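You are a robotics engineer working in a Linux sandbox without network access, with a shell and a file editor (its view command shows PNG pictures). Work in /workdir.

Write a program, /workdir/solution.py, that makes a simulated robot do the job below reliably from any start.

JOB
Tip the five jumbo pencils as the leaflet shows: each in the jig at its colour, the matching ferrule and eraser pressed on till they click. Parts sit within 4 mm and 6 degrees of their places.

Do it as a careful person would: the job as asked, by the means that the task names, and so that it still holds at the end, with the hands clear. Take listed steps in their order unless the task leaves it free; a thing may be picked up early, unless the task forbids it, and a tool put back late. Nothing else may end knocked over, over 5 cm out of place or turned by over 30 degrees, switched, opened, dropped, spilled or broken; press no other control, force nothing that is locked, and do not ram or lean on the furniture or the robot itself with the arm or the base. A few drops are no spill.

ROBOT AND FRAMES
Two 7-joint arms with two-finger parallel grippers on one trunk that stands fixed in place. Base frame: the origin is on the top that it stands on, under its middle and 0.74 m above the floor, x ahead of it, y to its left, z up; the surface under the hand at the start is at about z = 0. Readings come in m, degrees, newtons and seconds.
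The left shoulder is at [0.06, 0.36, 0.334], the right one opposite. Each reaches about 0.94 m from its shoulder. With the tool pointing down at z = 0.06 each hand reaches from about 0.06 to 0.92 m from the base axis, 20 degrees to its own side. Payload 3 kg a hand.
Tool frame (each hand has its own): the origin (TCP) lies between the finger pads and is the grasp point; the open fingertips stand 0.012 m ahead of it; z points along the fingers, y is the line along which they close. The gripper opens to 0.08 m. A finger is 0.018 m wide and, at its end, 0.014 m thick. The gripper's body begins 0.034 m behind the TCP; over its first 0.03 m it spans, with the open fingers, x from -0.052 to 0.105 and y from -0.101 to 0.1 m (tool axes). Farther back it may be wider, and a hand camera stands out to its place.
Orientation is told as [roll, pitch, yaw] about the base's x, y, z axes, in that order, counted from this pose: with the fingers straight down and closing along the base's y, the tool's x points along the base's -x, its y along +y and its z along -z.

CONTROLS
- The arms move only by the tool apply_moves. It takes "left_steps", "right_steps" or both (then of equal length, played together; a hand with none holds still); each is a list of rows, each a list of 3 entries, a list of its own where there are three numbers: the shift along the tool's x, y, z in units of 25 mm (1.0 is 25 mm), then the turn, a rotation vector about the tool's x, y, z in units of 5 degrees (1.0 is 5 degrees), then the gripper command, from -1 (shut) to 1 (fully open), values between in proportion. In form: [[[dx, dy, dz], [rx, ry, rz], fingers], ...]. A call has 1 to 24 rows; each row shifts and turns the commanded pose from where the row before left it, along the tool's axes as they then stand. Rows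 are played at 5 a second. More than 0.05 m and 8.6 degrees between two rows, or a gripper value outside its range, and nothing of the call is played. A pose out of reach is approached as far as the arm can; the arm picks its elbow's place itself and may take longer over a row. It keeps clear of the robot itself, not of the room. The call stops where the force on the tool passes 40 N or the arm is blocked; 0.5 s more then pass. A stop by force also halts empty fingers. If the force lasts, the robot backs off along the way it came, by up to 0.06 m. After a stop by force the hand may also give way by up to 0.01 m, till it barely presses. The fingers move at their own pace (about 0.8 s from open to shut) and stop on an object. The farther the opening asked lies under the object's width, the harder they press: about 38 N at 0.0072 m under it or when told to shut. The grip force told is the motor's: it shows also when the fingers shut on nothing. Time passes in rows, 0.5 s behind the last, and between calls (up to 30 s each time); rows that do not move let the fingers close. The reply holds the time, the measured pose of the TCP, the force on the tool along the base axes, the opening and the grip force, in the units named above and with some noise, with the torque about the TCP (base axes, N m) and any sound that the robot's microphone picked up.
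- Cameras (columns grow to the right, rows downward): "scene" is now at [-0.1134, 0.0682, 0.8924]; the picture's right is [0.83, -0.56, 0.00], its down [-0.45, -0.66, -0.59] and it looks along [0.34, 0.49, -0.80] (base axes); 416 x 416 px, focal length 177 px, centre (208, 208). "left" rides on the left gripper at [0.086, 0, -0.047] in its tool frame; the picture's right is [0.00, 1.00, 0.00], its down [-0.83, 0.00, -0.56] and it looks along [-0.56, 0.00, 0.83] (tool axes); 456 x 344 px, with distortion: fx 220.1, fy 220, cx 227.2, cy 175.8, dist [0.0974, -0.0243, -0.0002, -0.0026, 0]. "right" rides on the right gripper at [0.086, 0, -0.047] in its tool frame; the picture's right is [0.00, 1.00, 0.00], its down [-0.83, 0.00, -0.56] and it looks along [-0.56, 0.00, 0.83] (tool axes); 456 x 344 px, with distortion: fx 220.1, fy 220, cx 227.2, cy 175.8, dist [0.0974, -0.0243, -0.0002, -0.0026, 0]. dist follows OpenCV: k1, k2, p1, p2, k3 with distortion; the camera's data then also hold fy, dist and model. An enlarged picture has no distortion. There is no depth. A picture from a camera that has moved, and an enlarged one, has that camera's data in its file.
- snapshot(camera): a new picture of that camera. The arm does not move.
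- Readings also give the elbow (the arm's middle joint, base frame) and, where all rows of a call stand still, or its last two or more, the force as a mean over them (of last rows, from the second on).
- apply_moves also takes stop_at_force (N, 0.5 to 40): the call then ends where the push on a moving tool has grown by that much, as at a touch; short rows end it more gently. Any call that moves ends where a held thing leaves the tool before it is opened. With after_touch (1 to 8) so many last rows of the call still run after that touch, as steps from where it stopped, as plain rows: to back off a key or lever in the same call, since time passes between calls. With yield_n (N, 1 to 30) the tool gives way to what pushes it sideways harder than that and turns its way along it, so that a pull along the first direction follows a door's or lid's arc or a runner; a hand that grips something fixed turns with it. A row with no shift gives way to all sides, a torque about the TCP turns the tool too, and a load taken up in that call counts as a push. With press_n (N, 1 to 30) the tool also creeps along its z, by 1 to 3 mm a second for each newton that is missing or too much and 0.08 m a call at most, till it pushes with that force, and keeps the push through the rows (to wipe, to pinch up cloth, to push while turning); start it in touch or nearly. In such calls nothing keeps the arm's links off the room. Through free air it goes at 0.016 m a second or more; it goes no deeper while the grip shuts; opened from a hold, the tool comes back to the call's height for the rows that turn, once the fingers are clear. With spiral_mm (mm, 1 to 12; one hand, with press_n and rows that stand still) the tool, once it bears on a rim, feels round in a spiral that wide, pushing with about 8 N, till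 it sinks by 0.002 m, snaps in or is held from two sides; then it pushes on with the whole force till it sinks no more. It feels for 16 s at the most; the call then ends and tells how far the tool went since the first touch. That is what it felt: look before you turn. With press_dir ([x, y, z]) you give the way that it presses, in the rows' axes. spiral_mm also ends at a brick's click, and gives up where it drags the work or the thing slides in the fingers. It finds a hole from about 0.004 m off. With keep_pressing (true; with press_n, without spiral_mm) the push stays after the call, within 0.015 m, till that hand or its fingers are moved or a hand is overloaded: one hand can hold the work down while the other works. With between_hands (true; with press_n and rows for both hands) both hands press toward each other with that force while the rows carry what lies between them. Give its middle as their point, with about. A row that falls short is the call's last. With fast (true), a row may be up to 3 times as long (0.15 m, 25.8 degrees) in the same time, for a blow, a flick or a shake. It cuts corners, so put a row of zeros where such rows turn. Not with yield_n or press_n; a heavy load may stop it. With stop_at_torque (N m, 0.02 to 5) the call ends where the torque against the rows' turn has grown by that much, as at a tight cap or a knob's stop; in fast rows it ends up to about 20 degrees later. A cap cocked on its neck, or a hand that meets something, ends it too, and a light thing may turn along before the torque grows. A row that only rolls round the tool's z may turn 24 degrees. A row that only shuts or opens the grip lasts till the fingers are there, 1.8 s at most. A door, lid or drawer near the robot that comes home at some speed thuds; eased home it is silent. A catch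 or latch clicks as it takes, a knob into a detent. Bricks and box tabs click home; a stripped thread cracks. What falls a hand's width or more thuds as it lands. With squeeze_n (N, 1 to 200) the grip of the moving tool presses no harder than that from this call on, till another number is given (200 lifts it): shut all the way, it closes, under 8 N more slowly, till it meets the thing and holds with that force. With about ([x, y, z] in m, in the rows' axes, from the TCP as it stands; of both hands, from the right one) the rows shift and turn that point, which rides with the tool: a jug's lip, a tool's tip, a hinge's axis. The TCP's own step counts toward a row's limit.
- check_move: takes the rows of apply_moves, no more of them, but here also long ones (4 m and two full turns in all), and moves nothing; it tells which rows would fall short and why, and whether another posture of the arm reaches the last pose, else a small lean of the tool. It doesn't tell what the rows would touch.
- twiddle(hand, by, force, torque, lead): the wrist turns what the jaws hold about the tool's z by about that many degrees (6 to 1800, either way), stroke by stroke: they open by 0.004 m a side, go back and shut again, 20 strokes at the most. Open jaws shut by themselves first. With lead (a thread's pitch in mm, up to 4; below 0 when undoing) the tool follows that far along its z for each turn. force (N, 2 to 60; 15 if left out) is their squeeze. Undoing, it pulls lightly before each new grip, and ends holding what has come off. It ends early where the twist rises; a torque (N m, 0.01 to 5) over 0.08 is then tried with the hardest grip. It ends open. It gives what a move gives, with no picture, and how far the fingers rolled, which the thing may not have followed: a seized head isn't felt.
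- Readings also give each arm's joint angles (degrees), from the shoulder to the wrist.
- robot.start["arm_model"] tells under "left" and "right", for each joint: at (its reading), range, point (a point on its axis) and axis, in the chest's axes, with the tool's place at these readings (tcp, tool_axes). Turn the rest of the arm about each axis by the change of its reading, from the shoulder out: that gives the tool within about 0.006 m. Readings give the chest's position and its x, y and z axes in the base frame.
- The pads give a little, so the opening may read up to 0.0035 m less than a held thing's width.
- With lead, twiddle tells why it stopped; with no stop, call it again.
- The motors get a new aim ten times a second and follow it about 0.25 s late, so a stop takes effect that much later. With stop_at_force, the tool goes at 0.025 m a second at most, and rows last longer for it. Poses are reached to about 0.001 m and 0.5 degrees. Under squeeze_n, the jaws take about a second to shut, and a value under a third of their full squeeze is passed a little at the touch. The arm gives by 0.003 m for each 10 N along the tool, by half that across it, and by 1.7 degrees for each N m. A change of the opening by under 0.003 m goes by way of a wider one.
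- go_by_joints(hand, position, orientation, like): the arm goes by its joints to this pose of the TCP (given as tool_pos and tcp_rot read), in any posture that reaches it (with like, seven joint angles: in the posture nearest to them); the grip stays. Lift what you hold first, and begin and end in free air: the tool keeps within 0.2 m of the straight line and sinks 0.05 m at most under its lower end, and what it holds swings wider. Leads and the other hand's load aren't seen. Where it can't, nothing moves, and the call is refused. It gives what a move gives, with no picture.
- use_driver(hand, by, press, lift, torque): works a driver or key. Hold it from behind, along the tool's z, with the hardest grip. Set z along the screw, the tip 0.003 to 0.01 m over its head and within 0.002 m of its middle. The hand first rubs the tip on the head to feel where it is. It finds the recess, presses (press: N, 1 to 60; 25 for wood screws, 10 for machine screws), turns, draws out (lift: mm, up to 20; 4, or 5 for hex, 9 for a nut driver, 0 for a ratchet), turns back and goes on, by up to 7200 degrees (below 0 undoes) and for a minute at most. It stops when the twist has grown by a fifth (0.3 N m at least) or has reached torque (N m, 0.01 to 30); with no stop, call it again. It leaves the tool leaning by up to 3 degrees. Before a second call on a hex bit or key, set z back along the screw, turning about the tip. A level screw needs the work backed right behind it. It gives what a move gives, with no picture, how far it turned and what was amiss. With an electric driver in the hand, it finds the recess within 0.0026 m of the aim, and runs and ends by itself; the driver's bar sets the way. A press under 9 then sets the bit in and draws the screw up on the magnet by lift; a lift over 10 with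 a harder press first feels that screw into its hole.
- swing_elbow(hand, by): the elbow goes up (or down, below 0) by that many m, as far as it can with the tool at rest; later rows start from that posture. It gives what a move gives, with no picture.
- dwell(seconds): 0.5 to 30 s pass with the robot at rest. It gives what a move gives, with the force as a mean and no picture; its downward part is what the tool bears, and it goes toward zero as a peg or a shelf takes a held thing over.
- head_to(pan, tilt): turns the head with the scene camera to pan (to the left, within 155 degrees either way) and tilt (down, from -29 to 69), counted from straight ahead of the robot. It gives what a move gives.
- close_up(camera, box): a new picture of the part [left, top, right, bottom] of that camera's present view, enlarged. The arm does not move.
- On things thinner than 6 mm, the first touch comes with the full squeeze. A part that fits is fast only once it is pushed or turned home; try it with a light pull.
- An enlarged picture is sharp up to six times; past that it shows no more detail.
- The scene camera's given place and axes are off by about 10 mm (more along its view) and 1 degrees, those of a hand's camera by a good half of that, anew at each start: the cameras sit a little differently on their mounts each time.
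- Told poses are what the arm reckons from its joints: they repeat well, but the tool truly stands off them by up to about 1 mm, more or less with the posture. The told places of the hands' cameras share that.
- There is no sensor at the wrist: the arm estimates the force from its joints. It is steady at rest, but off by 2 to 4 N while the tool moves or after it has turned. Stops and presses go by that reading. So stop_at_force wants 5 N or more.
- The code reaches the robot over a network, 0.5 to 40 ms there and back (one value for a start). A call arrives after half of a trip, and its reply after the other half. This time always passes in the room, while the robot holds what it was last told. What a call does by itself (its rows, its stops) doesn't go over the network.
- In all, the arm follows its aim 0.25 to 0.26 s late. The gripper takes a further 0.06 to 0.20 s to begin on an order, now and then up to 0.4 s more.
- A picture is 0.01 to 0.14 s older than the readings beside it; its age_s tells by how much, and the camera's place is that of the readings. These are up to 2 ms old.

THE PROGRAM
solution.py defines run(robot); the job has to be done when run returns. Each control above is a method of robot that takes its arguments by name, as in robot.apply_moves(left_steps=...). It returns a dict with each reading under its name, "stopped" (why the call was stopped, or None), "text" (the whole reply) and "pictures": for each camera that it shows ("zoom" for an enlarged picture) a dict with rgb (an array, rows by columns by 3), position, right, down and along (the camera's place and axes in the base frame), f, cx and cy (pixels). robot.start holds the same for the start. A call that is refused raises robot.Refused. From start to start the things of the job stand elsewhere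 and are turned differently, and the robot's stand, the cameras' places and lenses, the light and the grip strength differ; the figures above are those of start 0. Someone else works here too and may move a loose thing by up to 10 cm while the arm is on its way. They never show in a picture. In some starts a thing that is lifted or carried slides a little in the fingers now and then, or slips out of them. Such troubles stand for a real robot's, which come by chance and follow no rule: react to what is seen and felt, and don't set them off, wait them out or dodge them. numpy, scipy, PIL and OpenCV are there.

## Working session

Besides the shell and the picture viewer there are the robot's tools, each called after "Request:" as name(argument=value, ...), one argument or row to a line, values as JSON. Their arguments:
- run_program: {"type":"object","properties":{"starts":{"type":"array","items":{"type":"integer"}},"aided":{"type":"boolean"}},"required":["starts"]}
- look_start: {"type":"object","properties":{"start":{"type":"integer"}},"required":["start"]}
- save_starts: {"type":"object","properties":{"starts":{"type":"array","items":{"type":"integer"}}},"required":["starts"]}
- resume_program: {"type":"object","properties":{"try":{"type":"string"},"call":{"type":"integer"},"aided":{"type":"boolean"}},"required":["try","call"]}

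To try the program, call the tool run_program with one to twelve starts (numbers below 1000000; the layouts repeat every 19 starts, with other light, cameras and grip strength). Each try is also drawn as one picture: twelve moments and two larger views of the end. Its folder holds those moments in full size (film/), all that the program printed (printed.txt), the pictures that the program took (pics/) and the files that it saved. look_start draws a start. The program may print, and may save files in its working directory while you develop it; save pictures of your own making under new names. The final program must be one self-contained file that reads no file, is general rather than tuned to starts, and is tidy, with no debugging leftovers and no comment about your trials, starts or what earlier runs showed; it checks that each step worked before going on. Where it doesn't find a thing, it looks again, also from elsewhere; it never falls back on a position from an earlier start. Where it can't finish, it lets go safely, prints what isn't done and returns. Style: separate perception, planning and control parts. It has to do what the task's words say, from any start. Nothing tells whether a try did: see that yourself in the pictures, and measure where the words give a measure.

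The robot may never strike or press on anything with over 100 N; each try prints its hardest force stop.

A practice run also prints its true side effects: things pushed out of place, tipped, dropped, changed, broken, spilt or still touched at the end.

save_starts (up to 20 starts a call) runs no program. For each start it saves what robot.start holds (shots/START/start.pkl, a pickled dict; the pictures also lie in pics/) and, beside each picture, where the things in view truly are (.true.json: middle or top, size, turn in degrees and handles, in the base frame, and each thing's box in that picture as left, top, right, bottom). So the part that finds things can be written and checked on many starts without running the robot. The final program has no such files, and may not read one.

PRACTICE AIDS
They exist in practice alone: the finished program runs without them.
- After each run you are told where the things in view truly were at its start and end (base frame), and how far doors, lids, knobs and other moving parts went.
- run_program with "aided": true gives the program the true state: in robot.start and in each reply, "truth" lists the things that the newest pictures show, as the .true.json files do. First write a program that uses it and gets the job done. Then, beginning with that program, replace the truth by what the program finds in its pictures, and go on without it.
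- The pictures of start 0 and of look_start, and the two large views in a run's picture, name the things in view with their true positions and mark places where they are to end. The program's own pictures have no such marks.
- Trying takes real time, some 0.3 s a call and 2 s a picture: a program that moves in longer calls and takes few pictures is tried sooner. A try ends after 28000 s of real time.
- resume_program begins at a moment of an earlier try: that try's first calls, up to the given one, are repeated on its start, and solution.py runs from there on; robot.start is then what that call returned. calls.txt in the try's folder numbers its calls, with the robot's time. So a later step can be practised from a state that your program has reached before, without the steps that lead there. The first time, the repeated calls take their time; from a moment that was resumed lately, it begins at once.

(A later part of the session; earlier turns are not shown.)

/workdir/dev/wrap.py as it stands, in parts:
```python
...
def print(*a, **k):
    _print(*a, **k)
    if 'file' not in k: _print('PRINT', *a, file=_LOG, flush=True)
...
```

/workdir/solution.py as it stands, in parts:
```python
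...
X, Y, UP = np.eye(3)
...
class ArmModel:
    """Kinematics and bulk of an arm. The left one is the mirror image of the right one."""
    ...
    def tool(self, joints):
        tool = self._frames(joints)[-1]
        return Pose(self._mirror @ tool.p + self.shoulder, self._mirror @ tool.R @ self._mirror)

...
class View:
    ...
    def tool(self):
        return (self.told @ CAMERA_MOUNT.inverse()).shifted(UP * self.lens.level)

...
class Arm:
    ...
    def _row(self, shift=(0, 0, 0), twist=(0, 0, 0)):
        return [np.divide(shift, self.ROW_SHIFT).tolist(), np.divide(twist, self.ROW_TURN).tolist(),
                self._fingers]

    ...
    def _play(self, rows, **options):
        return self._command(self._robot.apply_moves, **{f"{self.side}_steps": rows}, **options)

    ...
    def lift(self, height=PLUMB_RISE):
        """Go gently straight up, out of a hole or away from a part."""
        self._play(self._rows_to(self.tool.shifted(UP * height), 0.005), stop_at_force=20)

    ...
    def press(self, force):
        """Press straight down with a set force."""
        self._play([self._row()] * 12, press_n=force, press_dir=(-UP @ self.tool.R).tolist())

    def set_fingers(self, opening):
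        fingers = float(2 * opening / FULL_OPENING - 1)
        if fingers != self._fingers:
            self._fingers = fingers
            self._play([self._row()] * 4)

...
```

Request:
resume_program(
  try="031_start62",
  call=1516,
  aided=true,
)

```text
start 62: the program ran to its end; ended at 1611 s after 5 calls; force stops 0; side effects: pt ferrule red is still touched; pt eraser red is still touched; picture: runs/032_start62/film.png
truly, at the start (base frame, m): jumbo pencil middle [0.201, 0.196, 0.077], turned -43.0 degrees; leaflet middle [0.584, 0.057, 0.133], turned -89.0 degrees; tip board middle [0.298, -0.291, 0.006], turned -71.0 degrees; jumbo pencil block middle [0.279, 0.227, 0.016], turned -68.0 degrees; leaflet middle [0.609, -0.62, 0.133], turned -90.0 degrees; cutter board middle [0.27, -0.45, 0.012], turned -90.0 degrees
truly, at the end (base frame, m): jumbo pencil block middle [0.279, 0.227, 0.016], turned -68.0 degrees; leaflet middle [0.584, 0.057, 0.133], turned -89.0 degrees; tip board middle [0.298, -0.291, 0.006], turned -71.0 degrees; new cutter middle [0.27, -0.48, 0.033], turned -90.0 degrees; new cutter middle [0.27, -0.42, 0.033], turned -90.0 degrees
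start [0.3142, 0.0711, 0.1674] [0.3, 62.6, 30.1] [-0.1, -0.5, 2.9] 0.0094 False
9 [0.3139, 0.0708, 0.167] [0.1, 62.7, 30.0] [-1.2, -0.2, 6.7] 0.0094 False
9 [0.3149, 0.0709, 0.1673] [0.2, 62.7, 30.0] [-1.2, -0.2, 7.4] 0.0094 False
12 [0.3149, 0.0714, 0.1672] [0.0, 62.8, 29.9] [1.2, 0.3, 9.8] 0.0094 False
15 [0.3154, 0.0712, 0.1667] [-0.1, 62.8, 29.8] [-0.5, -0.4, 13.4] 0.0094 False
20 [0.3158, 0.0711, 0.1665] [-0.2, 62.9, 29.7] [-0.3, -0.8, 18.9] 0.0094 False
```

```bash
cd /workdir && sed -n 375,460p src/1_model.py; sed -n 1,32p src/8_job.py; cat src/5_motion.py; cat dev/t8.py
```

```text
class ArmModel:
    """Kinematics and bulk of an arm. The left one is the mirror image of the right one."""

    UPPER = np.array([0.0825, 0, 0.316])
    FORE = np.array([-0.0825, 0, 0.384])
    HAND = np.array([-0.088, 0, 0.207])
    # Balls (x, y, z, radius) that fill the links, in the frames of `_frames`.
    BALLS = (((0, 0, -0.3, 0.07), (0, 0, -0.24, 0.066), (0, 0, -0.18, 0.062), (0, 0, -0.12, 0.062),
              (-0.07, 0, -0.3, 0.095)),
             ((0, 0.06, 0, 0.065), (0, -0.06, 0, 0.065), (0, 0.035, -0.07, 0.06),
              (0, -0.035, -0.07, 0.06)),
             ((0, 0, 0.08, 0.07), (0, 0, 0.16, 0.062), (0.03, 0, 0.24, 0.07),
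              (0.0825, 0.055, 0.316, 0.06), (0.0825, -0.055, 0.316, 0.06)),
             ((0, 0, -0.3, 0.065), (0, 0, -0.22, 0.06), (0, 0.05, -0.14, 0.045),
              (0, -0.05, -0.14, 0.045), (0, 0.07, -0.07, 0.042), (0, -0.07, -0.07, 0.042),
              (0, 0.075, 0, 0.054), (0, -0.075, 0, 0.054), (0, 0.035, 0, 0.054),
              (0, -0.035, 0, 0.054), (0, 0, 0, 0.055)),
             ((-0.044, 0, 0, 0.054), (-0.088, 0, -0.035, 0.05), (-0.088, 0, 0.01, 0.048),
              (-0.088, 0, 0.045, 0.047), (-0.088, 0, 0.075, 0.047)))
    TRUNK = slice(0, 9)        # the balls of base and shoulder
    WRIST = slice(-10, None)   # the balls next to the hand

    def __init__(self, description, chest):
        self.shoulder = np.add(chest, description["point"][0])
        self.limits = np.array(description["range"])
        self.side = np.sign(self.shoulder[1])
        self.feet = [Solid.slab(Pose(self.shoulder * (1, side, 0) - X * 0.045),
                                (0.112, 0.02, 0.14), 0.072) for side in (1, -1)]
        self._mirror = np.diag([1.0, -self.side, 1.0])

    def _frames(self, joints):
        turns = Rotation.from_rotvec(np.radians(joints)[:, None] * [UP, Y, UP, Y, UP, Y, UP])
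        first, second, third, fourth, fifth, sixth, seventh = turns.as_matrix()
        origin = np.zeros(3)
        upper = first @ second @ third
        fore = upper @ fourth
        wrist = upper @ self.UPPER + fore @ self.FORE
        hand = fore @ fifth @ sixth
        return [Pose(origin), Pose(origin, first), Pose(origin, upper), Pose(wrist, fore @ fifth),
                Pose(wrist, hand), Pose(wrist + hand @ self.HAND, hand @ seventh)]

    def tool(self, joints):
        tool = self._frames(joints)[-1]
        return Pose(self._mirror @ tool.p + self.shoulder, self._mirror @ tool.R @ self._mirror)

    def balls(self, joints):
        centres = [frame.apply(np.array(balls)[:, :3])
                   for frame, balls in zip(self._frames(joints), self.BALLS)]
        radii = np.array([ball[3] for balls in self.BALLS for ball in balls])
        return np.vstack(centres) @ self._mirror + self.shoulder, radii

    def postures(self, tool, margin=4.0):
        """Joint angles that reach a tool pose, one row each, found by stepping the last joint."""
        last = np.arange(self.limits[6, 0], self.limits[6, 1], 3.0)
        hand = self._mirror @ tool.R @ self._mirror @ turn(UP, -last)
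        wrist = self._mirror @ (tool.p - self.shoulder) - hand @ self.HAND
        upper, fore = np.linalg.norm(self.UPPER), np.linalg.norm(self.FORE)
        bend = ((wrist ** 2).sum(1) - upper ** 2 - fore ** 2) / (2 * upper * fore)
        fourth = np.degrees(np.arccos(np.clip(bend, -1, 1))) + angle_between(self.UPPER, self.FORE)
        in_fore = turn(Y, -fourth) @ self.UPPER + self.FORE
        in_hand = np.einsum("nji,nj->ni", hand, wrist)
        fold = in_fore[:, 2] / np.hypot(in_hand[:, 0], in_hand[:, 2])
        rows = np.flatnonzero((np.abs(bend) < 0.96) & (np.abs(fold) < 1))
        if not len(rows):
            return np.empty((0, 7))
        sense = np.repeat([1, -1], len(rows))
        rows = np.tile(rows, 2)
        last, hand, fourth, in_fore, in_hand, fold = (
            values[rows] for values in (last, hand, fourth, in_fore, in_hand, fold))
        sixth = np.degrees(sense * np.arccos(fold) - np.arctan2(in_hand[:, 0], in_hand[:, 2]))
        folded = np.einsum("nij,nj->ni", turn(Y, sixth), in_hand)
        fifth = np.degrees(np.arctan2(0, in_fore[:, 0]) - np.arctan2(folded[:, 1], folded[:, 0]))
        arm = hand @ turn(Y, -sixth) @ turn(UP, -fifth) @ turn(Y, -fourth)
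        shoulder = np.degrees([np.arctan2(arm[:, 1, 2], arm[:, 0, 2]),
                               np.arccos(np.clip(arm[:, 2, 2], -1, 1)),
                               np.arctan2(arm[:, 2, 1], -arm[:, 2, 0])]).T
        joints = np.column_stack([shoulder, fourth, fifth, sixth, last])
        joints = np.vstack([joints, joints * (1, -1, 1, 1, 1, 1, 1) + (180, 0, 180, 0, 0, 0, 0)])
        joints[:, :6] = (joints[:, :6] + 180) % 360 - 180
        return joints[self.slack(joints).min(1) > margin]

    def slack(self, joints):
        """How far each joint is from its nearer limit."""
        return np.minimum(joints - self.limits[:, 0], self.limits[:, 1] - joints)


# ======================================================================================
# The job
# ======================================================================================

TRIES = 6              # setbacks after which a part is given up
TENON_OPENING = 0.01   # below this, the fingers hold a pencil by its bare end


class Job:
    def __init__(self, robot):
        readings = dict(robot.start)
        self.arms = [Arm(robot, side, readings) for side in ("left", "right")]
        self.bench = Bench([Part(kind, colour) for kind in KINDS for colour in COLOURS])
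        self.jigs = {}      # the jig's pose as each calibrated arm reckons it
        self.done = set()   # the parts that have been fitted and then seen in their seats
        self.setbacks = Counter()
        self.planner = Planner(self.bench, {arm.side: arm.model for arm in self.arms})

    # --- Getting about

    def other(self, arm):
        return next(a for a in self.arms if a is not arm)

    def nearer_arm(self, across):
        return self.arms[int(across < 0)]

    def travel(self, arm, joints, keep_out=()):
        """Park the other arm and bring this one to a posture."""
        for mover, goal in ((self.other(arm), PARKED), (arm, joints)):
            if mover is arm or joint_distance(mover.joints, goal) > 12:


# ======================================================================================
# Planning: where the arms may go, and how a part is gripped
# ======================================================================================

TRAVEL_HEIGHT = 0.19    # what the hand and its load clear on their way, if they can
PLUMB_RISE = 0.03       # the hand stops this far over its goal for a look, then goes straight down
HAND_GAP = 0.0008
FOOT_GAP = -0.002       # by the robot's own guard, which is generous
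ARM_GAPS = (0.012, 0.015, 0.03, 0.03)   # limb to things, hand to limb, wrist to trunk, arm to arm
TRAVEL_GAPS = (0.012, 0.008, 0.02, 0.015, 0.03, 0.045)   # all these gaps, on longer ways
PARKED = np.array([-40.0, -45.0, 0.0, 140.0, 0.0, 85.0, 0.0])


class Obstacles:
    """Solids, stacked for quick distance queries."""

    def __init__(self, solids):
        self._middle = np.array([s.pose.p for s in solids])[:, None]
        self._axes = np.array([s.pose.R for s in solids])
        self._half = np.array([s.half for s in solids], float)[:, None]
        self._radius = np.array([s.radius for s in solids])[:, None]

    def _distances(self, points, which=slice(None)):
        local = (points - self._middle[which]) @ self._axes[which]
        return rounded_box_distance(local, self._half[which], self._radius[which])

    def gaps(self, points, margins=0.0, reach=0.03):
        """The least gap between the points and each solid that may be within reach of them."""
        centre = points.mean(0, keepdims=True)
        spread = np.max(np.linalg.norm(points - centre, axis=1) + margins)
        near = self._distances(centre)[:, 0] < spread + reach
        return (self._distances(points, near) - margins).min(1)


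class Room:
    """The free space of one arm, with its fingers at some opening and perhaps a load."""

    def __init__(self, model, solids, other_arm, opening, load=None, shunned=(), barred=()):
        self.model = model
        self._obstacles = Obstacles(solids)
        self._other_arm = other_arm
        self._shunned = shunned   # tool poses that have been tried in vain
        self._barred = barred     # tool poses that this arm has failed to reach
        self._points, self._margins = hand_points(round(opening, 3))
        if load is not None:
            heights = np.linspace(0.007, load.part.kind.length - 0.007, 14)
            self._points = np.vstack([self._points, load.grip.apply(np.outer(heights, UP))])
            self._margins = np.r_[self._margins, np.full(len(heights), 0.007)]

    def lowest(self, tool):
        return (tool.apply(self._points)[:, 2] - self._margins).min()

    def hand_gaps(self, tool):
        return self._obstacles.gaps(tool.apply(self._points), self._margins)

    def hand_gap(self, tool):
        return self.hand_gaps(tool).min(initial=self.lowest(tool))

    def foot_gap(self, tool):
        centres = tool.apply(GUARDED[:, :3])
        return min((foot.distance(centres) - GUARDED[:, 3]).min() for foot in self.model.feet)

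    def crowding(self, tool):
        """A cost that grows as things come close to the hand; infinite if they would touch."""
        foot_gap = self.foot_gap(tool)
        if foot_gap < FOOT_GAP or any(_likeness(tool, old) > 0.98 for old in self._barred):
            return np.inf
        gaps = self.hand_gaps(tool)
        if gaps.min(initial=self.lowest(tool)) < HAND_GAP:
            return np.inf
        tight, near = (np.sum(np.maximum(0, 1 - gaps / reach) ** 2) for reach in (0.008, 0.03))
        likeness = sum(_likeness(tool, old) for old in self._shunned)
        return 4 * tight + near + 1000 * max(0, 0.004 - foot_gap) + 3.5 * likeness

    def arm_gaps(self, joints):
        """The gaps that a posture leaves, in the order of ARM_GAPS."""
        centres, radii = self.model.balls(joints)
        hand = self.model.tool(joints).apply(self._points[::2]), self._margins[::2]
        trunk, wrist = self.model.TRUNK, self.model.WRIST
        limb = centres[trunk.stop:], radii[trunk.stop:]
        return np.array([
            self._obstacles.gaps(*limb).min(initial=(limb[0][:, 2] - limb[1]).min()),
            _ball_gap(hand, (centres[:wrist.start], radii[:wrist.start])),
            _ball_gap((centres[wrist], radii[wrist]), (centres[trunk], radii[trunk])),
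            min(_ball_gap(hand, self._other_arm), _ball_gap(limb, self._other_arm))])

    def posture(self, tool, near=None):
        """A clear posture for a tool pose: an easy one, or one that follows on from `near`."""
        if self.hand_gap(tool) < HAND_GAP or self.foot_gap(tool) < FOOT_GAP:
            return None
        options = self.model.postures(tool, margin=6.0 if near is None else 3.0)
        cost = self.strain(options)
        if near is not None:
            change = joint_distance(options, near)
            options, cost = options[change < 35], (cost + change / 10)[change < 35]
        return next((joints for joints in options[np.argsort(cost)[:24:2]]
                     if (self.arm_gaps(joints) > ARM_GAPS).all()), None)

    def strain(self, joints):
        """How awkward a posture is: near its limits, twisted, across, stretched or folded."""
        cramped = np.maximum(0, 1 - self.model.slack(joints) / 25) ** 2
        twisted = (joints[..., 2] / 70) ** 2 + (joints[..., 4] / 90) ** 2
        beyond = np.maximum(0, (joints[..., [0, 3, 5]] - (45, 100, 20)) * (1, -1, -1) / 25) ** 2
        return 3 * cramped.sum(-1) + twisted + beyond.sum(-1)

    def unease(self, joints):
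        """The strain of a posture, and a cost for coming near the other arm."""
        return self.strain(joints) + 100 * max(0, 0.055 - self.arm_gaps(joints)[-1])

    def lookouts(self, tool, joints):
        """Poses left and right of a tool pose, from which the camera sees what is under it."""
        across = tool.R[:, 1]
        back = 0.03 * max(0, unit(tool.R @ CAMERA_MOUNT.p)[2]) * np.cross(across, UP)
        shares = (1, 0.7) if self.lowest(tool) > 0.1 else ()
        for share, rise in itertools.product(shares, (0, 0.015, 0.03)):
            tools = [tool.shifted(share * (back + across * aside) + UP * rise)
                     for aside in np.linspace(-0.025, 0.025, 5)]
            if all(self.hand_gap(each) > 0.005 and self.posture(each, joints) is not None
                   for each in tools):
                return tools[::4]
        return [tool]

    def climb(self, joints, height, drift):
        """The posture after the tool has risen as much of that height as it can, and the rise."""
        start, risen = self.model.tool(joints), 0.0
        for rise in np.linspace(PLUMB_RISE, height, 2 + int(height / 0.025)):
            higher = self.posture(raised(start, rise, drift), near=joints)
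            if higher is None:
                break
            joints, risen = higher, rise
        return joints, risen

    def route(self, start, goal):
        """Postures that lead from start to goal on straight lines in joint space."""
        def gaps_at(joints):
            tool = self.model.tool(joints)
            return np.r_[self.hand_gap(tool), self.foot_gap(tool), self.arm_gaps(joints)]

        def is_free(joints):
            wanted = [gaps + 0.0005 * joint_distance(joints, end) for end, gaps in ends]
            return self.model.tool(joints).R[2, 2] < 0.1 \
                and (gaps_at(joints) > np.min([TRAVEL_GAPS, *wanted], axis=0)).all()

        ends = [(joints, gaps_at(joints) - 0.002) for joints in (start, goal)]
        for stops in self._detours(start, goal):
            legs = list(zip([start] + stops, stops + [goal]))
            if all(map(is_free, itertools.chain(stops, *(_samples(a, b) for a, b in legs)))):
                return [stop for a, b in legs
                        for stop in np.linspace(a, b, 2 + int(joint_distance(a, b) / 45))[1:]]
        raise NoWay("no free way for the arm")

    def _detours(self, start, goal):
        yield []
        for rise in (0.06, 0.12, 0.2):
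            higher = [self.posture(self.model.tool(q).shifted(UP * rise)) for q in (start, goal)]
            higher = [q for q in higher if q is not None]
            yield from ([q] for q in higher)
            yield higher
        chance = np.random.default_rng(0)
        low, high = (self.model.limits + (10, -10)).T
        for spread in np.linspace(8, 45, 400):
            for around in ([(start + goal) / 2], [start, goal]):
                yield [np.clip(q + chance.normal(0, spread, 7), low, high) for q in around]


def _samples(start, goal):
    """Postures between two others, spread out at first and then filling in."""
    samples = np.linspace(start, goal, 3 + int(joint_distance(start, goal) / 1.5))[1:-1]
    return itertools.chain(*(samples[first::4] for first in (3, 1, 2, 0)))


def _likeness(tool, other):
    """One for the same tool pose, falling to nought as it is turned further from it."""
    same_place = np.linalg.norm(tool.p - other.p) < 0.02
    return same_place * max(0, 1 - np.linalg.norm(tool.R - other.R) / 1.2)


def _ball_gap(some, others):
    return (cdist(some[0], others[0]) - some[1][:, None] - others[1]).min()


def joint_distance(a, b):
    """The largest change of a joint, counting less for those that move the hand less."""
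    return (np.abs(a - b) * (1, 1, 1, 1, 0.6, 0.6, 0.4)).max(-1)


def raised(tool, rise, drift):
    """A tool pose on the way up: plumb at first, then drifting sideways as it rises."""
    return tool.shifted(UP * rise + drift * max(0, rise - PLUMB_RISE))


def viewpoint(target, yaw, pitch, distance):
    """The tool pose from which the hand camera looks straight at a point."""
    axes = tool_axes(yaw, pitch)
    return Pose(target - axes @ CAMERA_MOUNT.apply(UP * distance), axes)


def station(ahead, across):
    """The tool pose from which the hand camera looks down on the bench from high up."""
    return viewpoint(np.array([ahead, across, 0]), 0, 34, 0.43)


def calibration_postures(room, target, count=9):
    """Postures from which the camera sees a point in ways that differ as much as possible."""
    for distances, step, most in (((0.27, 0.35, 0.43), 30, 1.5), ((0.3, 0.37, 0.44, 0.5), 15, 3)):
        tools = [viewpoint(target, yaw, pitch, distance) for distance in distances
                 for yaw in range(-180, 180, step) for pitch in (0, 20, 40, 55)]
        options = [(tool, room.posture(tool)) for tool in tools if room.hand_gap(tool) > 0.02]
        options = [(tool, q) for tool, q in options if q is not None and room.unease(q) < most]
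        if len(options) > count:
            break
    chosen = options[:1]
    while len(chosen) < min(count, len(options)):
        chosen.append(max(options, key=lambda option: min(
            np.linalg.norm(option[0].R - tool.R) for tool, _ in chosen)))
    return sorted((q for _, q in chosen), key=lambda q: q[-1])
exec(open('dev/ld.py').read())
import os
Bench.loose_parts=lambda s:[p for p in s.parts if p.pose is not None and not p.fitted]
st=pickle.load(open(glob.glob('shots/*/start.pkl')[0],'rb'))
M={s:ArmModel(st['arm_model'][s],st['chest position']) for s in('left','right')}
def yp(t):
    e=Rotation.from_matrix(t.R@TOOL_DOWN).as_euler('xyz',degrees=True); return '%d/%d'%(round(e[2]),round(e[1]))
def pl(m): return best_descent(P.room(m.side,b.solids([m.part]),opening_for(m.grip)),m.places,m.grip).tool@m.grip
for s in sys.argv[1:]:
    if s.isdigit():
        f='dev/bench%s.pkl'%s
        if not os.path.exists(f):
            V,b=load14(int(s)); t=time.time(); read_bench(V,b); print(s,round(time.time()-t),score(b,LAY[int(s)%19]))
            sol=lambda S:[(s.pose.p,s.pose.R,s.half,s.radius) for s in S]; pr=lambda p:p and (p.p,p.R)
            pickle.dump(dict(jig=pr(b.jig),parts=[(pr(p.pose),p.fitted) for p in b.parts],leaflets=sol(b.leaflets),trays=sol(b.trays),clutter=sol(b.clutter)),open(f,'wb'))
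    else: f=s
    b=load_bench(f); P=Planner(b,M); out=[]; t0=time.time()
    for p in b.loose_parts(): p.sense=-int(p.stacked)
    while b.loose_parts():
        L=b.loose_parts(); due=[p for p in L if p.kind is L[0].kind]
        try: m=P.next_move(due)
        except Mishap as e: out.append('FAIL '+str(e)); m=None; p=due[0]
        else:
            p=m.part; out.append('%s%s:%s %s %.1f%s'%(p.colour[0],p.kind.name[0],m.side[0].upper(),yp(m.descent.tool),m.cost,'' if not m.places else '->ASIDE%s%s'%(pl(m).p[:2].round(2),'askew'*bool(is_askew(m.grip)))))
        if m and m.places: p.pose=pl(m)
        elif m and not p.upright and not p.sense and p.kind is not PENCIL: p.pose=b.seat(p); p.sense=-1
        else: p.pose=b.seat(p); p.fitted=True
    print(s,'%ds'%(time.time()-t0),', '.join(out),flush=True)
```

```bash
cd /workdir && grep -n "#1516 " runs/031_start62/o.txt | cut -c1-20; cat dev/l.sh; n=$(grep -n "#1516 " runs/031_start62/o.txt | cut -d: -f1); sed -n "$((n-45)),$((n+40))p" runs/031_start62/o.txt | sed 's/ q \[[^]]*\]//' | cut -c1-230
```

```text
1187:   #1516 ap l 1
#!/bin/sh
# l.sh RUN from to [width]
sed -n "$2,$3p" runs/$1/o.txt | sed 's/| guess err/|g/; s/, /,/g; s/stop_at_force/saf/; s/^ *//' | if [ -z "$Q" ]; then sed 's/ q \[[^]]*\]//'; else cat; fi | cut -c1-${4:-175}
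   #1477 go l 1542.8 [0.4201, 0.2786, 0.2355] [-46.1, 9.4, -163.3] F [0.4, 2.5, -0.5] 0.0096 {'dq': 3.0}  
   #1478 go l 1545.2 [0.4002, 0.4392, 0.2143] [-0.6, 48.1, -90.4] F [0.6, 1.3, -1.3] 0.0096 {'dq': 2.7}  
   #1479 ap l 1545.9 [0.4004, 0.4393, 0.2138] [0.2, 48.2, -89.9] F [0.6, 1.6, -1.4] 0.0096   
  fit v187 n1 red eraser HELD match 1.00 moved [0.0, -0.1, 0.0] err [-0.8, 0.6, -0.6] tilt 90.2/90 | guess err [-0.8, 0.7, -0.6] tilt 90.2/90
   #1482 ap l 1548.5 [0.3982, 0.4397, 0.0504] [-0.5, 47.8, -90.2] F [0.0, 3.5, -2.4] 0.0096   
   #1483 ap l 1553.8 [0.3978, 0.4397, 0.0164] [-0.5, 47.9, -90.2] F [0.6, 0.3, 1.4] 0.0096 {'stop_at_force': 7}  
   #1484 ap l 1555.3 [0.3978, 0.4397, 0.0164] [-0.5, 47.9, -90.2] F [0.4, 0.2, 1.4] 0.0256   
   #1485 ap l 1557.1 [0.3977, 0.4399, 0.0462] [-0.5, 47.8, -90.2] F [-1.4, -0.2, -0.9] 0.0256 {'stop_at_force': 20}  
  fit v188 n1 red eraser  match 0.98 moved [-0.3, -0.1, -0.3] err [-0.3, 0.5, 0.2] tilt 90.5/90 | guess err [0.1, 0.6, 0.2] tilt 89.9/90
  fit v188 n1 red eraser  match 0.98 moved [-0.3, -0.1, -0.3] err [-0.3, 0.5, 0.2] tilt 90.5/90 | guess err [0.1, 0.6, 0.2] tilt 89.9/90
   #1487 ap l 1559.7 [0.4002, 0.4396, 0.2148] [0.2, 48.1, -90.0] F [0.2, -0.5, -1.4] 0.0256   
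PLAN red eraser left cost 5.5 place None  cpu 0.5
> pick left red eraser cpu 301
   #1488 go l 1562.0 [0.3505, 0.4513, 0.2195] [-22.6, 23.8, -92.6] F [-0.2, -2.4, 0.3] 0.0256 {'dq': 0.1}  
   #1489 go l 1563.7 [0.3524, 0.4397, 0.2187] [-21.3, -5.4, -87.4] F [-1.8, -1.0, 0.1] 0.0256 {'dq': 2.8}  
   #1490 go l 1565.3 [0.3988, 0.4573, 0.2118] [0.1, -27.0, -89.6] F [-1.1, -1.2, -0.2] 0.0256 {'dq': 4.6}  
   #1491 ap l 1566.1 [0.3986, 0.4573, 0.2118] [0.1, -26.9, -89.5] F [-1.4, -1.3, -0.4] 0.0256   
  fit v189 n1 red eraser  match 0.97 moved [-0.7, -0.1, 0.3] err [-1.0, 0.4, 0.6] tilt 90.3/90 | guess err [-0.3, 0.5, 0.5] tilt 90.5/90
  fit v189 n1 red eraser  match 0.97 moved [-0.7, -0.1, 0.3] err [-1.0, 0.4, 0.6] tilt 90.3/90 | guess err [-0.3, 0.5, 0.5] tilt 90.5/90
   #1494 ap l 1568.8 [0.3971, 0.4585, 0.0468] [-0.1, -26.6, -89.9] F [-0.5, -1.5, 1.2] 0.0256   
   #1495 ap l 1569.7 [0.3971, 0.4586, 0.0468] [-0.1, -26.6, -89.9] F [-0.1, -1.8, 1.9] 0.0256   
  fit v190 n1 red eraser  match 0.96 moved [0.2, 0.3, 0.7] err [-1.1, 0.7, -0.1] tilt 90.8/90 | guess err [-1.0, 0.4, 0.6] tilt 90.3/90
  fit v190 n2 red eraser  match 0.96 moved [0.0, 0.1, 0.9] err [-1.4, 0.5, -0.2] tilt 90.6/90 | guess err [-1.0, 0.4, 0.6] tilt 90.3/90
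   #1497 ap l 1570.7 [0.3973, 0.457, 0.0455] [-0.1, -26.6, -89.9] F [0.0, -1.5, 0.2] 0.0256   
   #1498 ap l 1573.5 [0.398, 0.4566, 0.0171] [-0.1, -26.6, -89.9] F [-1.1, 0.5, 0.5] 0.0256 {'stop_at_force': 9}  
   edge off [0.5, -0.7, 0.9] was [-0.2, -0.3, 29.3]
   #1499 ap l 1575.0 [0.398, 0.4566, 0.017] [-0.1, -26.6, -89.9] F [-1.5, 0.4, 0.5] 0.0094   
   #1500 ap l 1576.9 [0.3975, 0.4566, 0.0461] [-0.1, -26.6, -89.9] F [1.9, -0.9, -0.2] 0.0094 {'stop_at_force': 20}  
   #1501 ap l 1579.4 [0.3983, 0.4572, 0.2131] [0.3, -27.1, -89.4] F [1.0, -0.3, -0.6] 0.0094   
  fit v191 n1 red eraser HELD match 0.91 moved [0.1, -0.2, 0.1] err [-1.7, 0.6, -0.4] tilt 89.9/90 | guess err [-1.8, 0.9, -0.3] tilt 89.9/90
> mount left cpu 301
   #1503 go l 1581.8 [0.4254, 0.3071, 0.2327] [-36.7, -23.3, -44.3] F [0.7, 0.4, -1.5] 0.0094 {'dq': 0.3}  
   #1504 go l 1583.8 [0.3901, 0.1732, 0.2306] [-52.2, 21.0, -22.4] F [0.0, -2.0, -1.9] 0.0094 {'dq': 0.5}  
   #1505 go l 1585.9 [0.3153, 0.071, 0.2121] [-0.5, 62.7, 29.3] F [-0.7, -2.2, -4.7] 0.0094 {'dq': 2.2}  
   #1506 ap l 1586.7 [0.315, 0.0709, 0.2121] [-0.7, 62.7, 29.2] F [-1.2, -2.3, -5.0] 0.0094   
   #1508 ap l 1587.6 [0.314, 0.0719, 0.2023] [0.8, 63.0, 31.0] F [-0.6, -1.1, -4.6] 0.0094   
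   #1509 ap l 1588.7 [0.3522, 0.0657, 0.2024] [0.8, 63.0, 31.0] F [0.3, -3.3, -3.5] 0.0094   
  fit v192 n1 red ferrule  match 0.96 moved [0.2, -0.2, 0.3] err [0.8, -1.1, 0.0] tilt 0.0/0 | guess err [0.5, -0.9, -0.0] tilt 0.0/0
  fit v192 n1 red ferrule  match 0.96 moved [0.2, -0.2, 0.3] err [0.8, -1.1, 0.0] tilt 0.0/0 | guess err [0.5, -0.9, -0.0] tilt 0.0/0
   #1511 ap l 1590.1 [0.3281, 0.1082, 0.2022] [0.8, 63.0, 30.9] F [0.4, -3.4, -4.3] 0.0094   
  fit v193 n1 red ferrule  match 0.99 moved [0.1, 0.3, 0.1] err [0.9, -0.8, 0.0] tilt 0.0/0 | guess err [0.8, -1.1, 0.0] tilt 0.0/0
  fit v193 n2 red ferrule  match 0.99 moved [-0.2, 0.2, 0.3] err [1.0, -1.0, -0.3] tilt 0.0/0 | guess err [0.8, -1.1, 0.0] tilt 0.0/0
  fit v194 n1 red eraser HELD match 1.00 moved [0.1, 0.0, 0.2] err [1.1, -0.9, -0.0] tilt 0.6/1 | guess err [0.9, -1.0, -0.1] tilt 0.4/1
   #1514 ap l 1591.4 [0.3134, 0.072, 0.2019] [0.3, 62.6, 30.2] F [-0.3, -1.7, -4.7] 0.0094   
   #1515 ap l 1593.9 [0.3149, 0.0711, 0.1778] [0.3, 62.6, 30.2] F [0.5, -0.2, 1.2] 0.0094 {'stop_at_force': 9}  
   #1516 ap l 1596.6 [0.3142, 0.0709, 0.1675] [0.3, 62.6, 30.1] F [-0.1, -0.5, 2.9] 0.0094 {'stop_at_force': 7} stopped in row 11 (left hand): the force on the tool changed by as much as was asked; the commanded pose now lies on t
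   #1517 ap l 1599.5 [0.3139, 0.0706, 0.1671] [0.1, 62.7, 30.0] F [-1.2, -0.2, 6.7] 0.0094 {'press_n': 9}  
   #1518 ap l 1601.9 [0.314, 0.0708, 0.1675] [0.4, 62.6, 30.2] F [-1.4, 0.0, -0.6] 0.0264   
   #1519 ap l 1603.8 [0.3139, 0.0712, 0.1946] [0.3, 62.6, 30.2] F [1.2, 0.1, -0.6] 0.0264 {'stop_at_force': 20}  
  fit v195 n1 red eraser  match 0.60 moved [0.1, 0.0, 0.2] err [1.3, -1.0, -0.7] tilt 0.0/0 | guess err [1.0, -1.0, -0.8] tilt 0.0/0
  fit v195 n1 red eraser  match 0.60 moved [0.1, 0.0, 0.2] err [1.3, -1.0, -0.7] tilt 0.0/0 | guess err [1.0, -1.0, -0.8] tilt 0.0/0
   #1521 ap l 1605.4 [0.3139, 0.0712, 0.1946] [0.3, 62.6, 30.2] F [1.3, 0.3, -0.5] 0.0   
   #1522 ap l 1606.9 [0.3092, 0.0687, 0.185] [0.4, 62.6, 30.2] F [0.7, -0.3, 0.4] 0.0 {'stop_at_force': 9}  
   edge off [-0.3, -0.3, 0.7] was [4.4, 2.2, 10.3]
   #1523 ap l 1609.1 [0.3098, 0.0693, 0.1795] [0.3, 62.7, 30.1] F [-0.3, -1.2, 2.5] 0.0 {'stop_at_force': 7} stopped in row 8 (left hand): the force on the tool changed by as much as was asked; the commanded pose now lies on the r
   #1524 ap l 1612.0 [0.31, 0.069, 0.1779] [0.0, 62.9, 29.9] F [-2.4, -0.6, 14.2] 0.0 {'press_n': 15}  
   #1525 ap l 1614.0 [0.3093, 0.0694, 0.2033] [-0.3, 62.5, 29.6] F [0.9, -1.0, 0.3] 0.0 {'stop_at_force': 20}  
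   #1526 ap l 1614.9 [0.3152, 0.071, 0.2122] [-0.4, 62.5, 29.5] F [1.2, -0.3, -1.3] 0.0   
PLAN red eraser left cost 6.0 place [0.2852, 0.4206, 0.0055]  cpu 4.5
   #1527 ap l 1621.1 [0.3152, 0.0709, 0.2121] [-0.4, 62.5, 29.6] F [1.2, -0.3, -0.8] 0.026   
> pick left red eraser cpu 306
   #1528 go l 1622.6 [0.3151, 0.0672, 0.2469] [-2.3, 63.6, 27.8] F [1.4, -0.6, -0.5] 0.026 {'dq': 5.3}  
   #1529 go l 1623.9 [0.315, 0.0703, 0.2726] [-0.2, 62.4, 29.7] F [-1.4, -0.1, -2.1] 0.026 {'dq': 0.7}  
   #1530 go l 1627.2 [0.2903, 0.0754, 0.2332] [-48.9, -3.9, -104.0] F [2.4, 1.3, 5.8] 0.026 {'dq': 8.4}  
   #1531 go l 1630.5 [0.3095, 0.0548, 0.2135] [-0.2, -42.2, 120.0] F [1.2, 1.8, 4.1] 0.026 {'dq': 4.1}  
   #1532 ap l 1631.2 [0.3095, 0.0548, 0.2134] [-0.3, -42.2, 120.1] F [1.3, 1.9, 4.0] 0.026   
  fit v196 n1 red eraser  match 0.98 moved [-0.9, -0.9, -0.0] err [0.3, 0.3, -0.1] tilt 0.0/0 | guess err [1.0, 1.3, -0.7] tilt 0.0/0
  fit v196 n1 red eraser  match 0.98 moved [-0.9, -0.9, -0.0] err [0.3, 0.3, -0.1] tilt 0.0/0 | guess err [1.0, 1.3, -0.7] tilt 0.0/0
   #1535 ap l 1632.2 [0.3092, 0.0579, 0.1965] [0.0, -41.8, 119.9] F [2.2, 1.5, 3.8] 0.026   
   #1536 ap l 1633.3 [0.3308, 0.0705, 0.1963] [0.0, -41.7, 119.9] F [0.7, 0.7, 3.9] 0.026   
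  fit v197 n1 red eraser  match 1.00 moved [-0.1, 0.0, 0.1] err [0.2, 0.4, -0.2] tilt 0.0/0 | guess err [0.3, 0.3, -0.1] tilt 0.0/0
  fit v197 n2 red eraser  match 0.99 moved [-0.1, 0.0, 0.0] err [0.2, 0.4, -0.1] tilt 0.0/0 | guess err [0.3, 0.3, -0.1] tilt 0.0/0
   #1538 ap l 1634.7 [0.2882, 0.045, 0.1971] [0.0, -41.7, 119.9] F [2.7, 1.8, 4.7] 0.026   
  fit v198 n1 red eraser  match 1.00 moved [0.1, -0.1, 0.1] err [0.3, 0.2, -0.2] tilt 0.0/0 | guess err [0.2, 0.4, -0.1] tilt 0.0/0
  fit v198 n3 red eraser  match 0.99 moved [0.2, -0.1, -0.1] err [0.4, 0.3, -0.1] tilt 0.0/0 | guess err [0.2, 0.4, -0.1] tilt 0.0/0
   #1540 ap l 1635.9 [0.3086, 0.0575, 0.1966] [0.3, -42.3, 119.8] F [1.1, 0.6, 4.4] 0.026   
   #1541 ap l 1638.7 [0.3101, 0.0571, 0.1664] [0.3, -42.4, 119.8] F [0.7, 1.1, -0.1] 0.026 {'stop_at_force': 9}  
   edge off [0.7, -0.1, -0.4] was [-0.8, 0.3, 29.8]
   #1542 ap l 1640.4 [0.3101, 0.0571, 0.1664] [0.3, -42.3, 119.8] F [0.6, 0.8, -0.1] 0.0096   
   #1543 ap l 1642.3 [0.3101, 0.0566, 0.1964] [0.3, -42.3, 119.8] F [0.9, -0.4, 1.1] 0.0096 {'stop_at_force': 20}  
   #1544 ap l 1643.2 [0.31, 0.0549, 0.2127] [-0.3, -42.1, 120.3] F [0.6, -0.3, -0.1] 0.0096   
  fit v199 n1 red eraser HELD match 1.00 moved [0.1, 0.1, 0.2] err [0.4, 0.3, -0.5] tilt 0.2/0 | guess err [0.4, 0.2, -0.3] tilt 0.2/0
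> set_down left cpu 306
   #1546 go l 1645.8 [0.4207, 0.2785, 0.2361] [-46.4, 9.7, -163.3] F [0.6, 0.2, -0.9] 0.0096 {'dq': 3.7}  
   #1547 go l 1647.9 [0.4084, 0.4231, 0.2224] [-8.8, 43.4, -102.7] F [-0.7, 1.9, -1.0] 0.0 {'dq': 12.6} stopped (left hand): the held thing left the tool; the commanded pose is now the measured one ['heard: thud', 'stopped (left h
!! MISHAP in set_down the left arm stopped: stopped (left hand): the held thing left the tool; the commanded pose is now the measured one
```

```bash
cd /workdir && grep -n "red eraser\|PRINT\|press_n" runs/031_start62/o.txt | sed 's/ q \[[^]]*\]//; s/| guess.*//' | cut -c1-170 | sed -n 1,140p | awk -F: '$1>1000' | head -80; cat dev/t32.py
```

```text
1002:   #1251 ap l 1348.5 [0.3111, 0.0646, 0.1787] [0.2, -62.9, 170.0] F [0.6, -0.3, 14.3] 0.0 {'press_n': 15}  
1005:PLAN red eraser left cost 6.1 place [0.2852, 0.4206, 0.0055]  cpu 4.9
1007:> pick left red eraser cpu 267
1010:  fit v160 n1 red eraser  match 0.95 moved [0.3, -0.2, 0.1] err [0.6, 0.6, -0.3] tilt 0.0/180 
1011:  fit v160 n1 red eraser  match 0.95 moved [0.3, -0.2, 0.1] err [0.6, 0.6, -0.3] tilt 0.0/180 
1014:  fit v161 n1 red eraser  match 0.96 moved [-0.2, -0.2, 0.1] err [0.4, 0.4, -0.3] tilt 0.0/180 
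1015:  fit v161 n2 red eraser  match 0.96 moved [-0.3, -0.1, 0.3] err [0.2, 0.5, -0.4] tilt 0.0/180 
1017:  fit v162 n1 red eraser  match 0.95 moved [0.1, -0.1, 0.2] err [0.1, 0.4, -0.6] tilt 0.0/180 
1018:  fit v162 n3 red eraser  match 0.95 moved [0.0, -0.0, 0.1] err [0.1, 0.5, -0.5] tilt 0.0/180 
1025:  fit v163 n1 red eraser HELD match 1.00 moved [0.0, 0.0, 0.1] err [0.6, -0.2, -0.7] tilt 0.1/180 
1030:  fit v164 n1 red eraser HELD match 1.00 moved [0.1, 0.0, 0.1] err [2.2, 0.1, -1.0] tilt 89.8/90 
1036:PRINT Setback: the left arm stopped: stopped in row 10 (left hand): the held thing left the tool; the commanded pose is now the measured one
1070:PLAN red eraser left cost 1.8 place None  cpu 2.6
1073:> pick left red eraser cpu 295
1078:  fit v176 n1 red eraser  match 1.00 moved [-0.0, -0.1, 0.0] err [-0.0, -0.8, -0.5] tilt 0.0/180 
1079:  fit v176 n1 red eraser  match 1.00 moved [-0.0, -0.1, 0.0] err [-0.0, -0.8, -0.5] tilt 0.0/180 
1082:  fit v177 n1 red eraser  match 0.99 moved [0.5, 0.1, 0.2] err [0.5, -0.6, -0.6] tilt 0.0/180 
1083:  fit v177 n2 red eraser  match 0.99 moved [-0.2, 0.1, 0.7] err [-0.1, -0.7, -1.2] tilt 0.0/180 
1090:  fit v178 n1 red eraser HELD match 1.00 moved [-0.0, -0.1, -0.1] err [0.1, -1.3, -0.6] tilt 0.4/180 
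1103:  fit v181 n1 red eraser HELD match 0.94 moved [0.1, -0.2, 0.1] err [-0.5, 0.8, -0.5] tilt 0.2/180 
1107:   #1450 ap l 1500.5 [0.3041, 0.0644, 0.1686] [0.2, 11.9, -100.3] F [-0.1, 2.6, 7.0] 0.0096 {'press_n': 9}  
1110:  fit v182 n1 red eraser  match 0.91 moved [0.2, 0.1, 0.1] err [-0.5, 0.3, 0.1] tilt 0.0/180 
1111:  fit v182 n1 red eraser  match 0.91 moved [0.2, 0.1, 0.1] err [-0.5, 0.3, 0.1] tilt 0.0/180 
1116:   #1457 ap l 1513.4 [0.3061, 0.0707, 0.1789] [0.3, 11.6, -100.3] F [1.9, 1.3, 14.5] 0.0 {'press_n': 15}  
1119:PLAN red eraser left cost 6.0 place [0.2852, 0.4206, 0.0055]  cpu 4.7
1121:> pick left red eraser cpu 300
1125:  fit v183 n1 red eraser  match 0.96 moved [0.5, 0.4, 0.1] err [0.9, 0.4, -0.3] tilt 0.0/180 
1126:  fit v183 n1 red eraser  match 0.96 moved [0.5, 0.4, 0.1] err [0.9, 0.4, -0.3] tilt 0.0/180 
1129:  fit v184 n1 red eraser  match 0.96 moved [-0.1, -0.1, 0.1] err [0.7, 0.4, -0.3] tilt 0.0/180 
1130:  fit v184 n2 red eraser  match 0.96 moved [-0.1, -0.0, 0.2] err [0.6, 0.4, -0.4] tilt 0.0/180 
1132:  fit v185 n1 red eraser  match 0.96 moved [-0.0, 0.2, 0.2] err [0.5, 0.6, -0.5] tilt 0.0/180 
1133:  fit v185 n3 red eraser  match 0.96 moved [-0.3, 0.1, 0.4] err [0.2, 0.5, -0.5] tilt 0.0/180 
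1140:  fit v186 n1 red eraser HELD match 1.00 moved [0.2, -0.1, 0.2] err [0.0, 0.1, -0.8] tilt 0.1/180 
1145:  fit v187 n1 red eraser HELD match 1.00 moved [0.0, -0.1, 0.0] err [-0.8, 0.6, -0.6] tilt 90.2/90 
1150:  fit v188 n1 red eraser  match 0.98 moved [-0.3, -0.1, -0.3] err [-0.3, 0.5, 0.2] tilt 90.5/90 
1151:  fit v188 n1 red eraser  match 0.98 moved [-0.3, -0.1, -0.3] err [-0.3, 0.5, 0.2] tilt 90.5/90 
1153:PLAN red eraser left cost 5.5 place None  cpu 0.5
1154:> pick left red eraser cpu 301
1159:  fit v189 n1 red eraser  match 0.97 moved [-0.7, -0.1, 0.3] err [-1.0, 0.4, 0.6] tilt 90.3/90 
1160:  fit v189 n1 red eraser  match 0.97 moved [-0.7, -0.1, 0.3] err [-1.0, 0.4, 0.6] tilt 90.3/90 
1163:  fit v190 n1 red eraser  match 0.96 moved [0.2, 0.3, 0.7] err [-1.1, 0.7, -0.1] tilt 90.8/90 
1164:  fit v190 n2 red eraser  match 0.96 moved [0.0, 0.1, 0.9] err [-1.4, 0.5, -0.2] tilt 90.6/90 
1171:  fit v191 n1 red eraser HELD match 0.91 moved [0.1, -0.2, 0.1] err [-1.7, 0.6, -0.4] tilt 89.9/90 
1184:  fit v194 n1 red eraser HELD match 1.00 moved [0.1, 0.0, 0.2] err [1.1, -0.9, -0.0] tilt 0.6/1 
1188:   #1517 ap l 1599.5 [0.3139, 0.0706, 0.1671] [0.1, 62.7, 30.0] F [-1.2, -0.2, 6.7] 0.0094 {'press_n': 9}  
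1191:  fit v195 n1 red eraser  match 0.60 moved [0.1, 0.0, 0.2] err [1.3, -1.0, -0.7] tilt 0.0/0 
1192:  fit v195 n1 red eraser  match 0.60 moved [0.1, 0.0, 0.2] err [1.3, -1.0, -0.7] tilt 0.0/0 
1197:   #1524 ap l 1612.0 [0.31, 0.069, 0.1779] [0.0, 62.9, 29.9] F [-2.4, -0.6, 14.2] 0.0 {'press_n': 15}  
1200:PLAN red eraser left cost 6.0 place [0.2852, 0.4206, 0.0055]  cpu 4.5
1202:> pick left red eraser cpu 306
1208:  fit v196 n1 red eraser  match 0.98 moved [-0.9, -0.9, -0.0] err [0.3, 0.3, -0.1] tilt 0.0/0 
1209:  fit v196 n1 red eraser  match 0.98 moved [-0.9, -0.9, -0.0] err [0.3, 0.3, -0.1] tilt 0.0/0 
1212:  fit v197 n1 red eraser  match 1.00 moved [-0.1, 0.0, 0.1] err [0.2, 0.4, -0.2] tilt 0.0/0 
1213:  fit v197 n2 red eraser  match 0.99 moved [-0.1, 0.0, 0.0] err [0.2, 0.4, -0.1] tilt 0.0/0 
1215:  fit v198 n1 red eraser  match 1.00 moved [0.1, -0.1, 0.1] err [0.3, 0.2, -0.2] tilt 0.0/0 
1216:  fit v198 n3 red eraser  match 0.99 moved [0.2, -0.1, -0.1] err [0.4, 0.3, -0.1] tilt 0.0/0 
1223:  fit v199 n1 red eraser HELD match 1.00 moved [0.1, 0.1, 0.2] err [0.4, 0.3, -0.5] tilt 0.2/0 
1229:PRINT Setback: the left arm stopped: stopped (left hand): the held thing left the tool; the commanded pose is now the measured one
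1264:PLAN red eraser left cost 7.1 place None  cpu 0.5
1267:> pick left red eraser cpu 333
1274:  fit v212 n1 red eraser  match 0.97 moved [-0.1, -0.2, 0.0] err [0.0, -1.7, 0.5] tilt 90.6/90 
1275:  fit v212 n1 red eraser  match 0.97 moved [-0.1, -0.2, 0.0] err [0.0, -1.7, 0.5] tilt 90.6/90 
1278:  fit v213 n1 red eraser  match 0.99 moved [-0.2, 0.1, 0.6] err [-0.3, -1.6, 0.0] tilt 91.0/90 
1279:  fit v213 n2 red eraser  match 0.98 moved [-0.1, 0.1, 0.5] err [-0.2, -1.6, 0.1] tilt 91.0/90 
1286:  fit v214 n1 red eraser HELD match 0.89 moved [0.3, -0.1, 0.8] err [0.4, -1.1, -0.5] tilt 88.7/90 
1299:  fit v217 n1 red eraser HELD match 0.98 moved [0.1, -0.1, -0.0] err [0.3, -0.7, 0.1] tilt 0.0/179 
1303:   #1733 ap l 1763.0 [0.314, 0.0709, 0.1679] [0.1, 71.3, 30.2] F [0.1, -0.8, 8.1] 0.0092 {'press_n': 9}  
1306:  fit v218 n1 red eraser  match 0.85 moved [-0.1, 0.2, -0.3] err [0.8, -1.1, 0.3] tilt 0.0/180 
1307:  fit v218 n1 red eraser  match 0.85 moved [-0.1, 0.2, -0.3] err [0.8, -1.1, 0.3] tilt 0.0/180 
1312:   #1740 ap l 1775.4 [0.312, 0.0698, 0.1776] [-0.3, 71.6, 29.8] F [-0.2, 0.0, 14.4] 0.0 {'press_n': 15}  
1315:PLAN red eraser left cost 6.7 place [0.2852, 0.4206, 0.0055]  cpu 4.9
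1317:> pick left red eraser cpu 339
1320:  fit v219 n1 red eraser  match 0.84 moved [0.1, -0.2, 0.0] err [0.9, -1.3, 0.4] tilt 0.0/180 
1321:  fit v219 n1 red eraser  match 0.84 moved [0.1, -0.2, 0.0] err [0.9, -1.3, 0.4] tilt 0.0/180 
1324:  fit v220 n1 red eraser  match 0.88 moved [-0.0, -0.2, -0.1] err [0.8, -1.5, 0.4] tilt 0.0/180 
1325:  fit v220 n2 red eraser  match 0.86 moved [-0.0, -0.1, 0.0] err [0.9, -1.4, 0.3] tilt 0.0/180 
1327:  fit v221 n1 red eraser  match 0.87 moved [-0.0, 0.4, -0.0] err [0.9, -1.0, 0.3] tilt 0.0/180 
1328:  fit v221 n3 red eraser  match 0.86 moved [-0.2, 0.1, 0.2] err [1.0, -1.2, 0.1] tilt 0.0/180 
1335:  fit v222 n1 red eraser HELD match 0.22 moved [-0.9, 0.4, -1.0] err [-0.1, -0.6, -0.4] tilt 1.2/180 
1340:  fit v223 n1 red eraser HELD match 0.64 moved [0.1, -0.0, 0.4] err [1.4, -0.5, -1.2] tilt 89.6/90 
import glob,re,sys
for f in sorted(glob.glob('runs/02[0-9]*/o.txt')+glob.glob('runs/0[3-9]*/o.txt')):
    L=open(f).read().split('\n'); cur=None
    for i,l in enumerate(L+['> end']):
        if l.startswith('>') or l.startswith('PLAN'):
            if cur and 'pencil' not in cur['p'] and cur.get('pitch') is not None and (not cur['snap'] and cur['press'] or abs(cur['pitch'])>47): print(f[5:-6],cur['i'],cur['p'],cur.get('tilt'),cur['pitch'],'SNAP'*cur['snap'],cur['press'])
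            cur=None
        if l.startswith('> pick'): part=' '.join(l.split()[3:5])
        if l.startswith('> mount'): cur=dict(p=part,i=i+1,snap=False,press=[])
        if cur:
            m=re.search(r'HELD.*?tilt [\d.]+/(\d+)',l)
            if m: cur['tilt']=m.group(1)
            if "'stop_at_force': 7" in l and 'pitch' not in cur: cur['pitch']=eval(re.findall(r'\[[^]]*\]',l)[1])[1]
            if 'press_n' in l: cur['press'].append(eval(re.search(r'F (\[[^]]*\])',l).group(1))[2])
            if 'snap' in l: cur['snap']=True
```

```bash
cd /workdir && cat > dev/r2.py <<'EOF'

def run(robot):
    rd = dict(robot.start)
    if 'left' not in rd.get('pictures', {}): rd['pictures'] = {'left': None}
    if 'arm_model' not in rd: ArmModel.__init__ = lambda *a: None; rd['arm_model'] = {'left': None}
    a = Arm(robot, 'left', rd); a._fingers = -1.0
    n = [0]
    def s(t):
        r = robot.close_up(camera='left', box=[150, 130, 310, 250]); tr = r['truth']; tr = tr['things'] if isinstance(tr, dict) else tr
        cv2.imwrite('x%d.png' % n[0], np.asarray(r['pictures']['zoom']['rgb'], np.uint8)[..., ::-1]); n[0] += 1
        print(t, rd['left_tool_pos'], rd['left_tcp_rot'], rd['left_force'], rd['left_opening'], a.clicked, [(x['name'][:3], x['centre'], x.get('tilt')) for x in tr if np.hypot(x['centre'][0] - 0.31, x['centre'][1] - 0.069) < 0.02])
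    s('start')
    a.press(12); s('press')
    a.set_fingers(0.026); s('open')
    a.lift(0.003); a.set_fingers(0); s('regrip')
    a.press(9); s('press9')
    a.press(15); s('press15')
    if a.clicked: return
    a._play([a._row()] * 12, press_n=12, yield_n=1, press_dir=(-UP @ a.tool.R).tolist()); s('yield')
EOF
cat src/*.py dev/r2.py > solution.py
```

```text
(no output)
```

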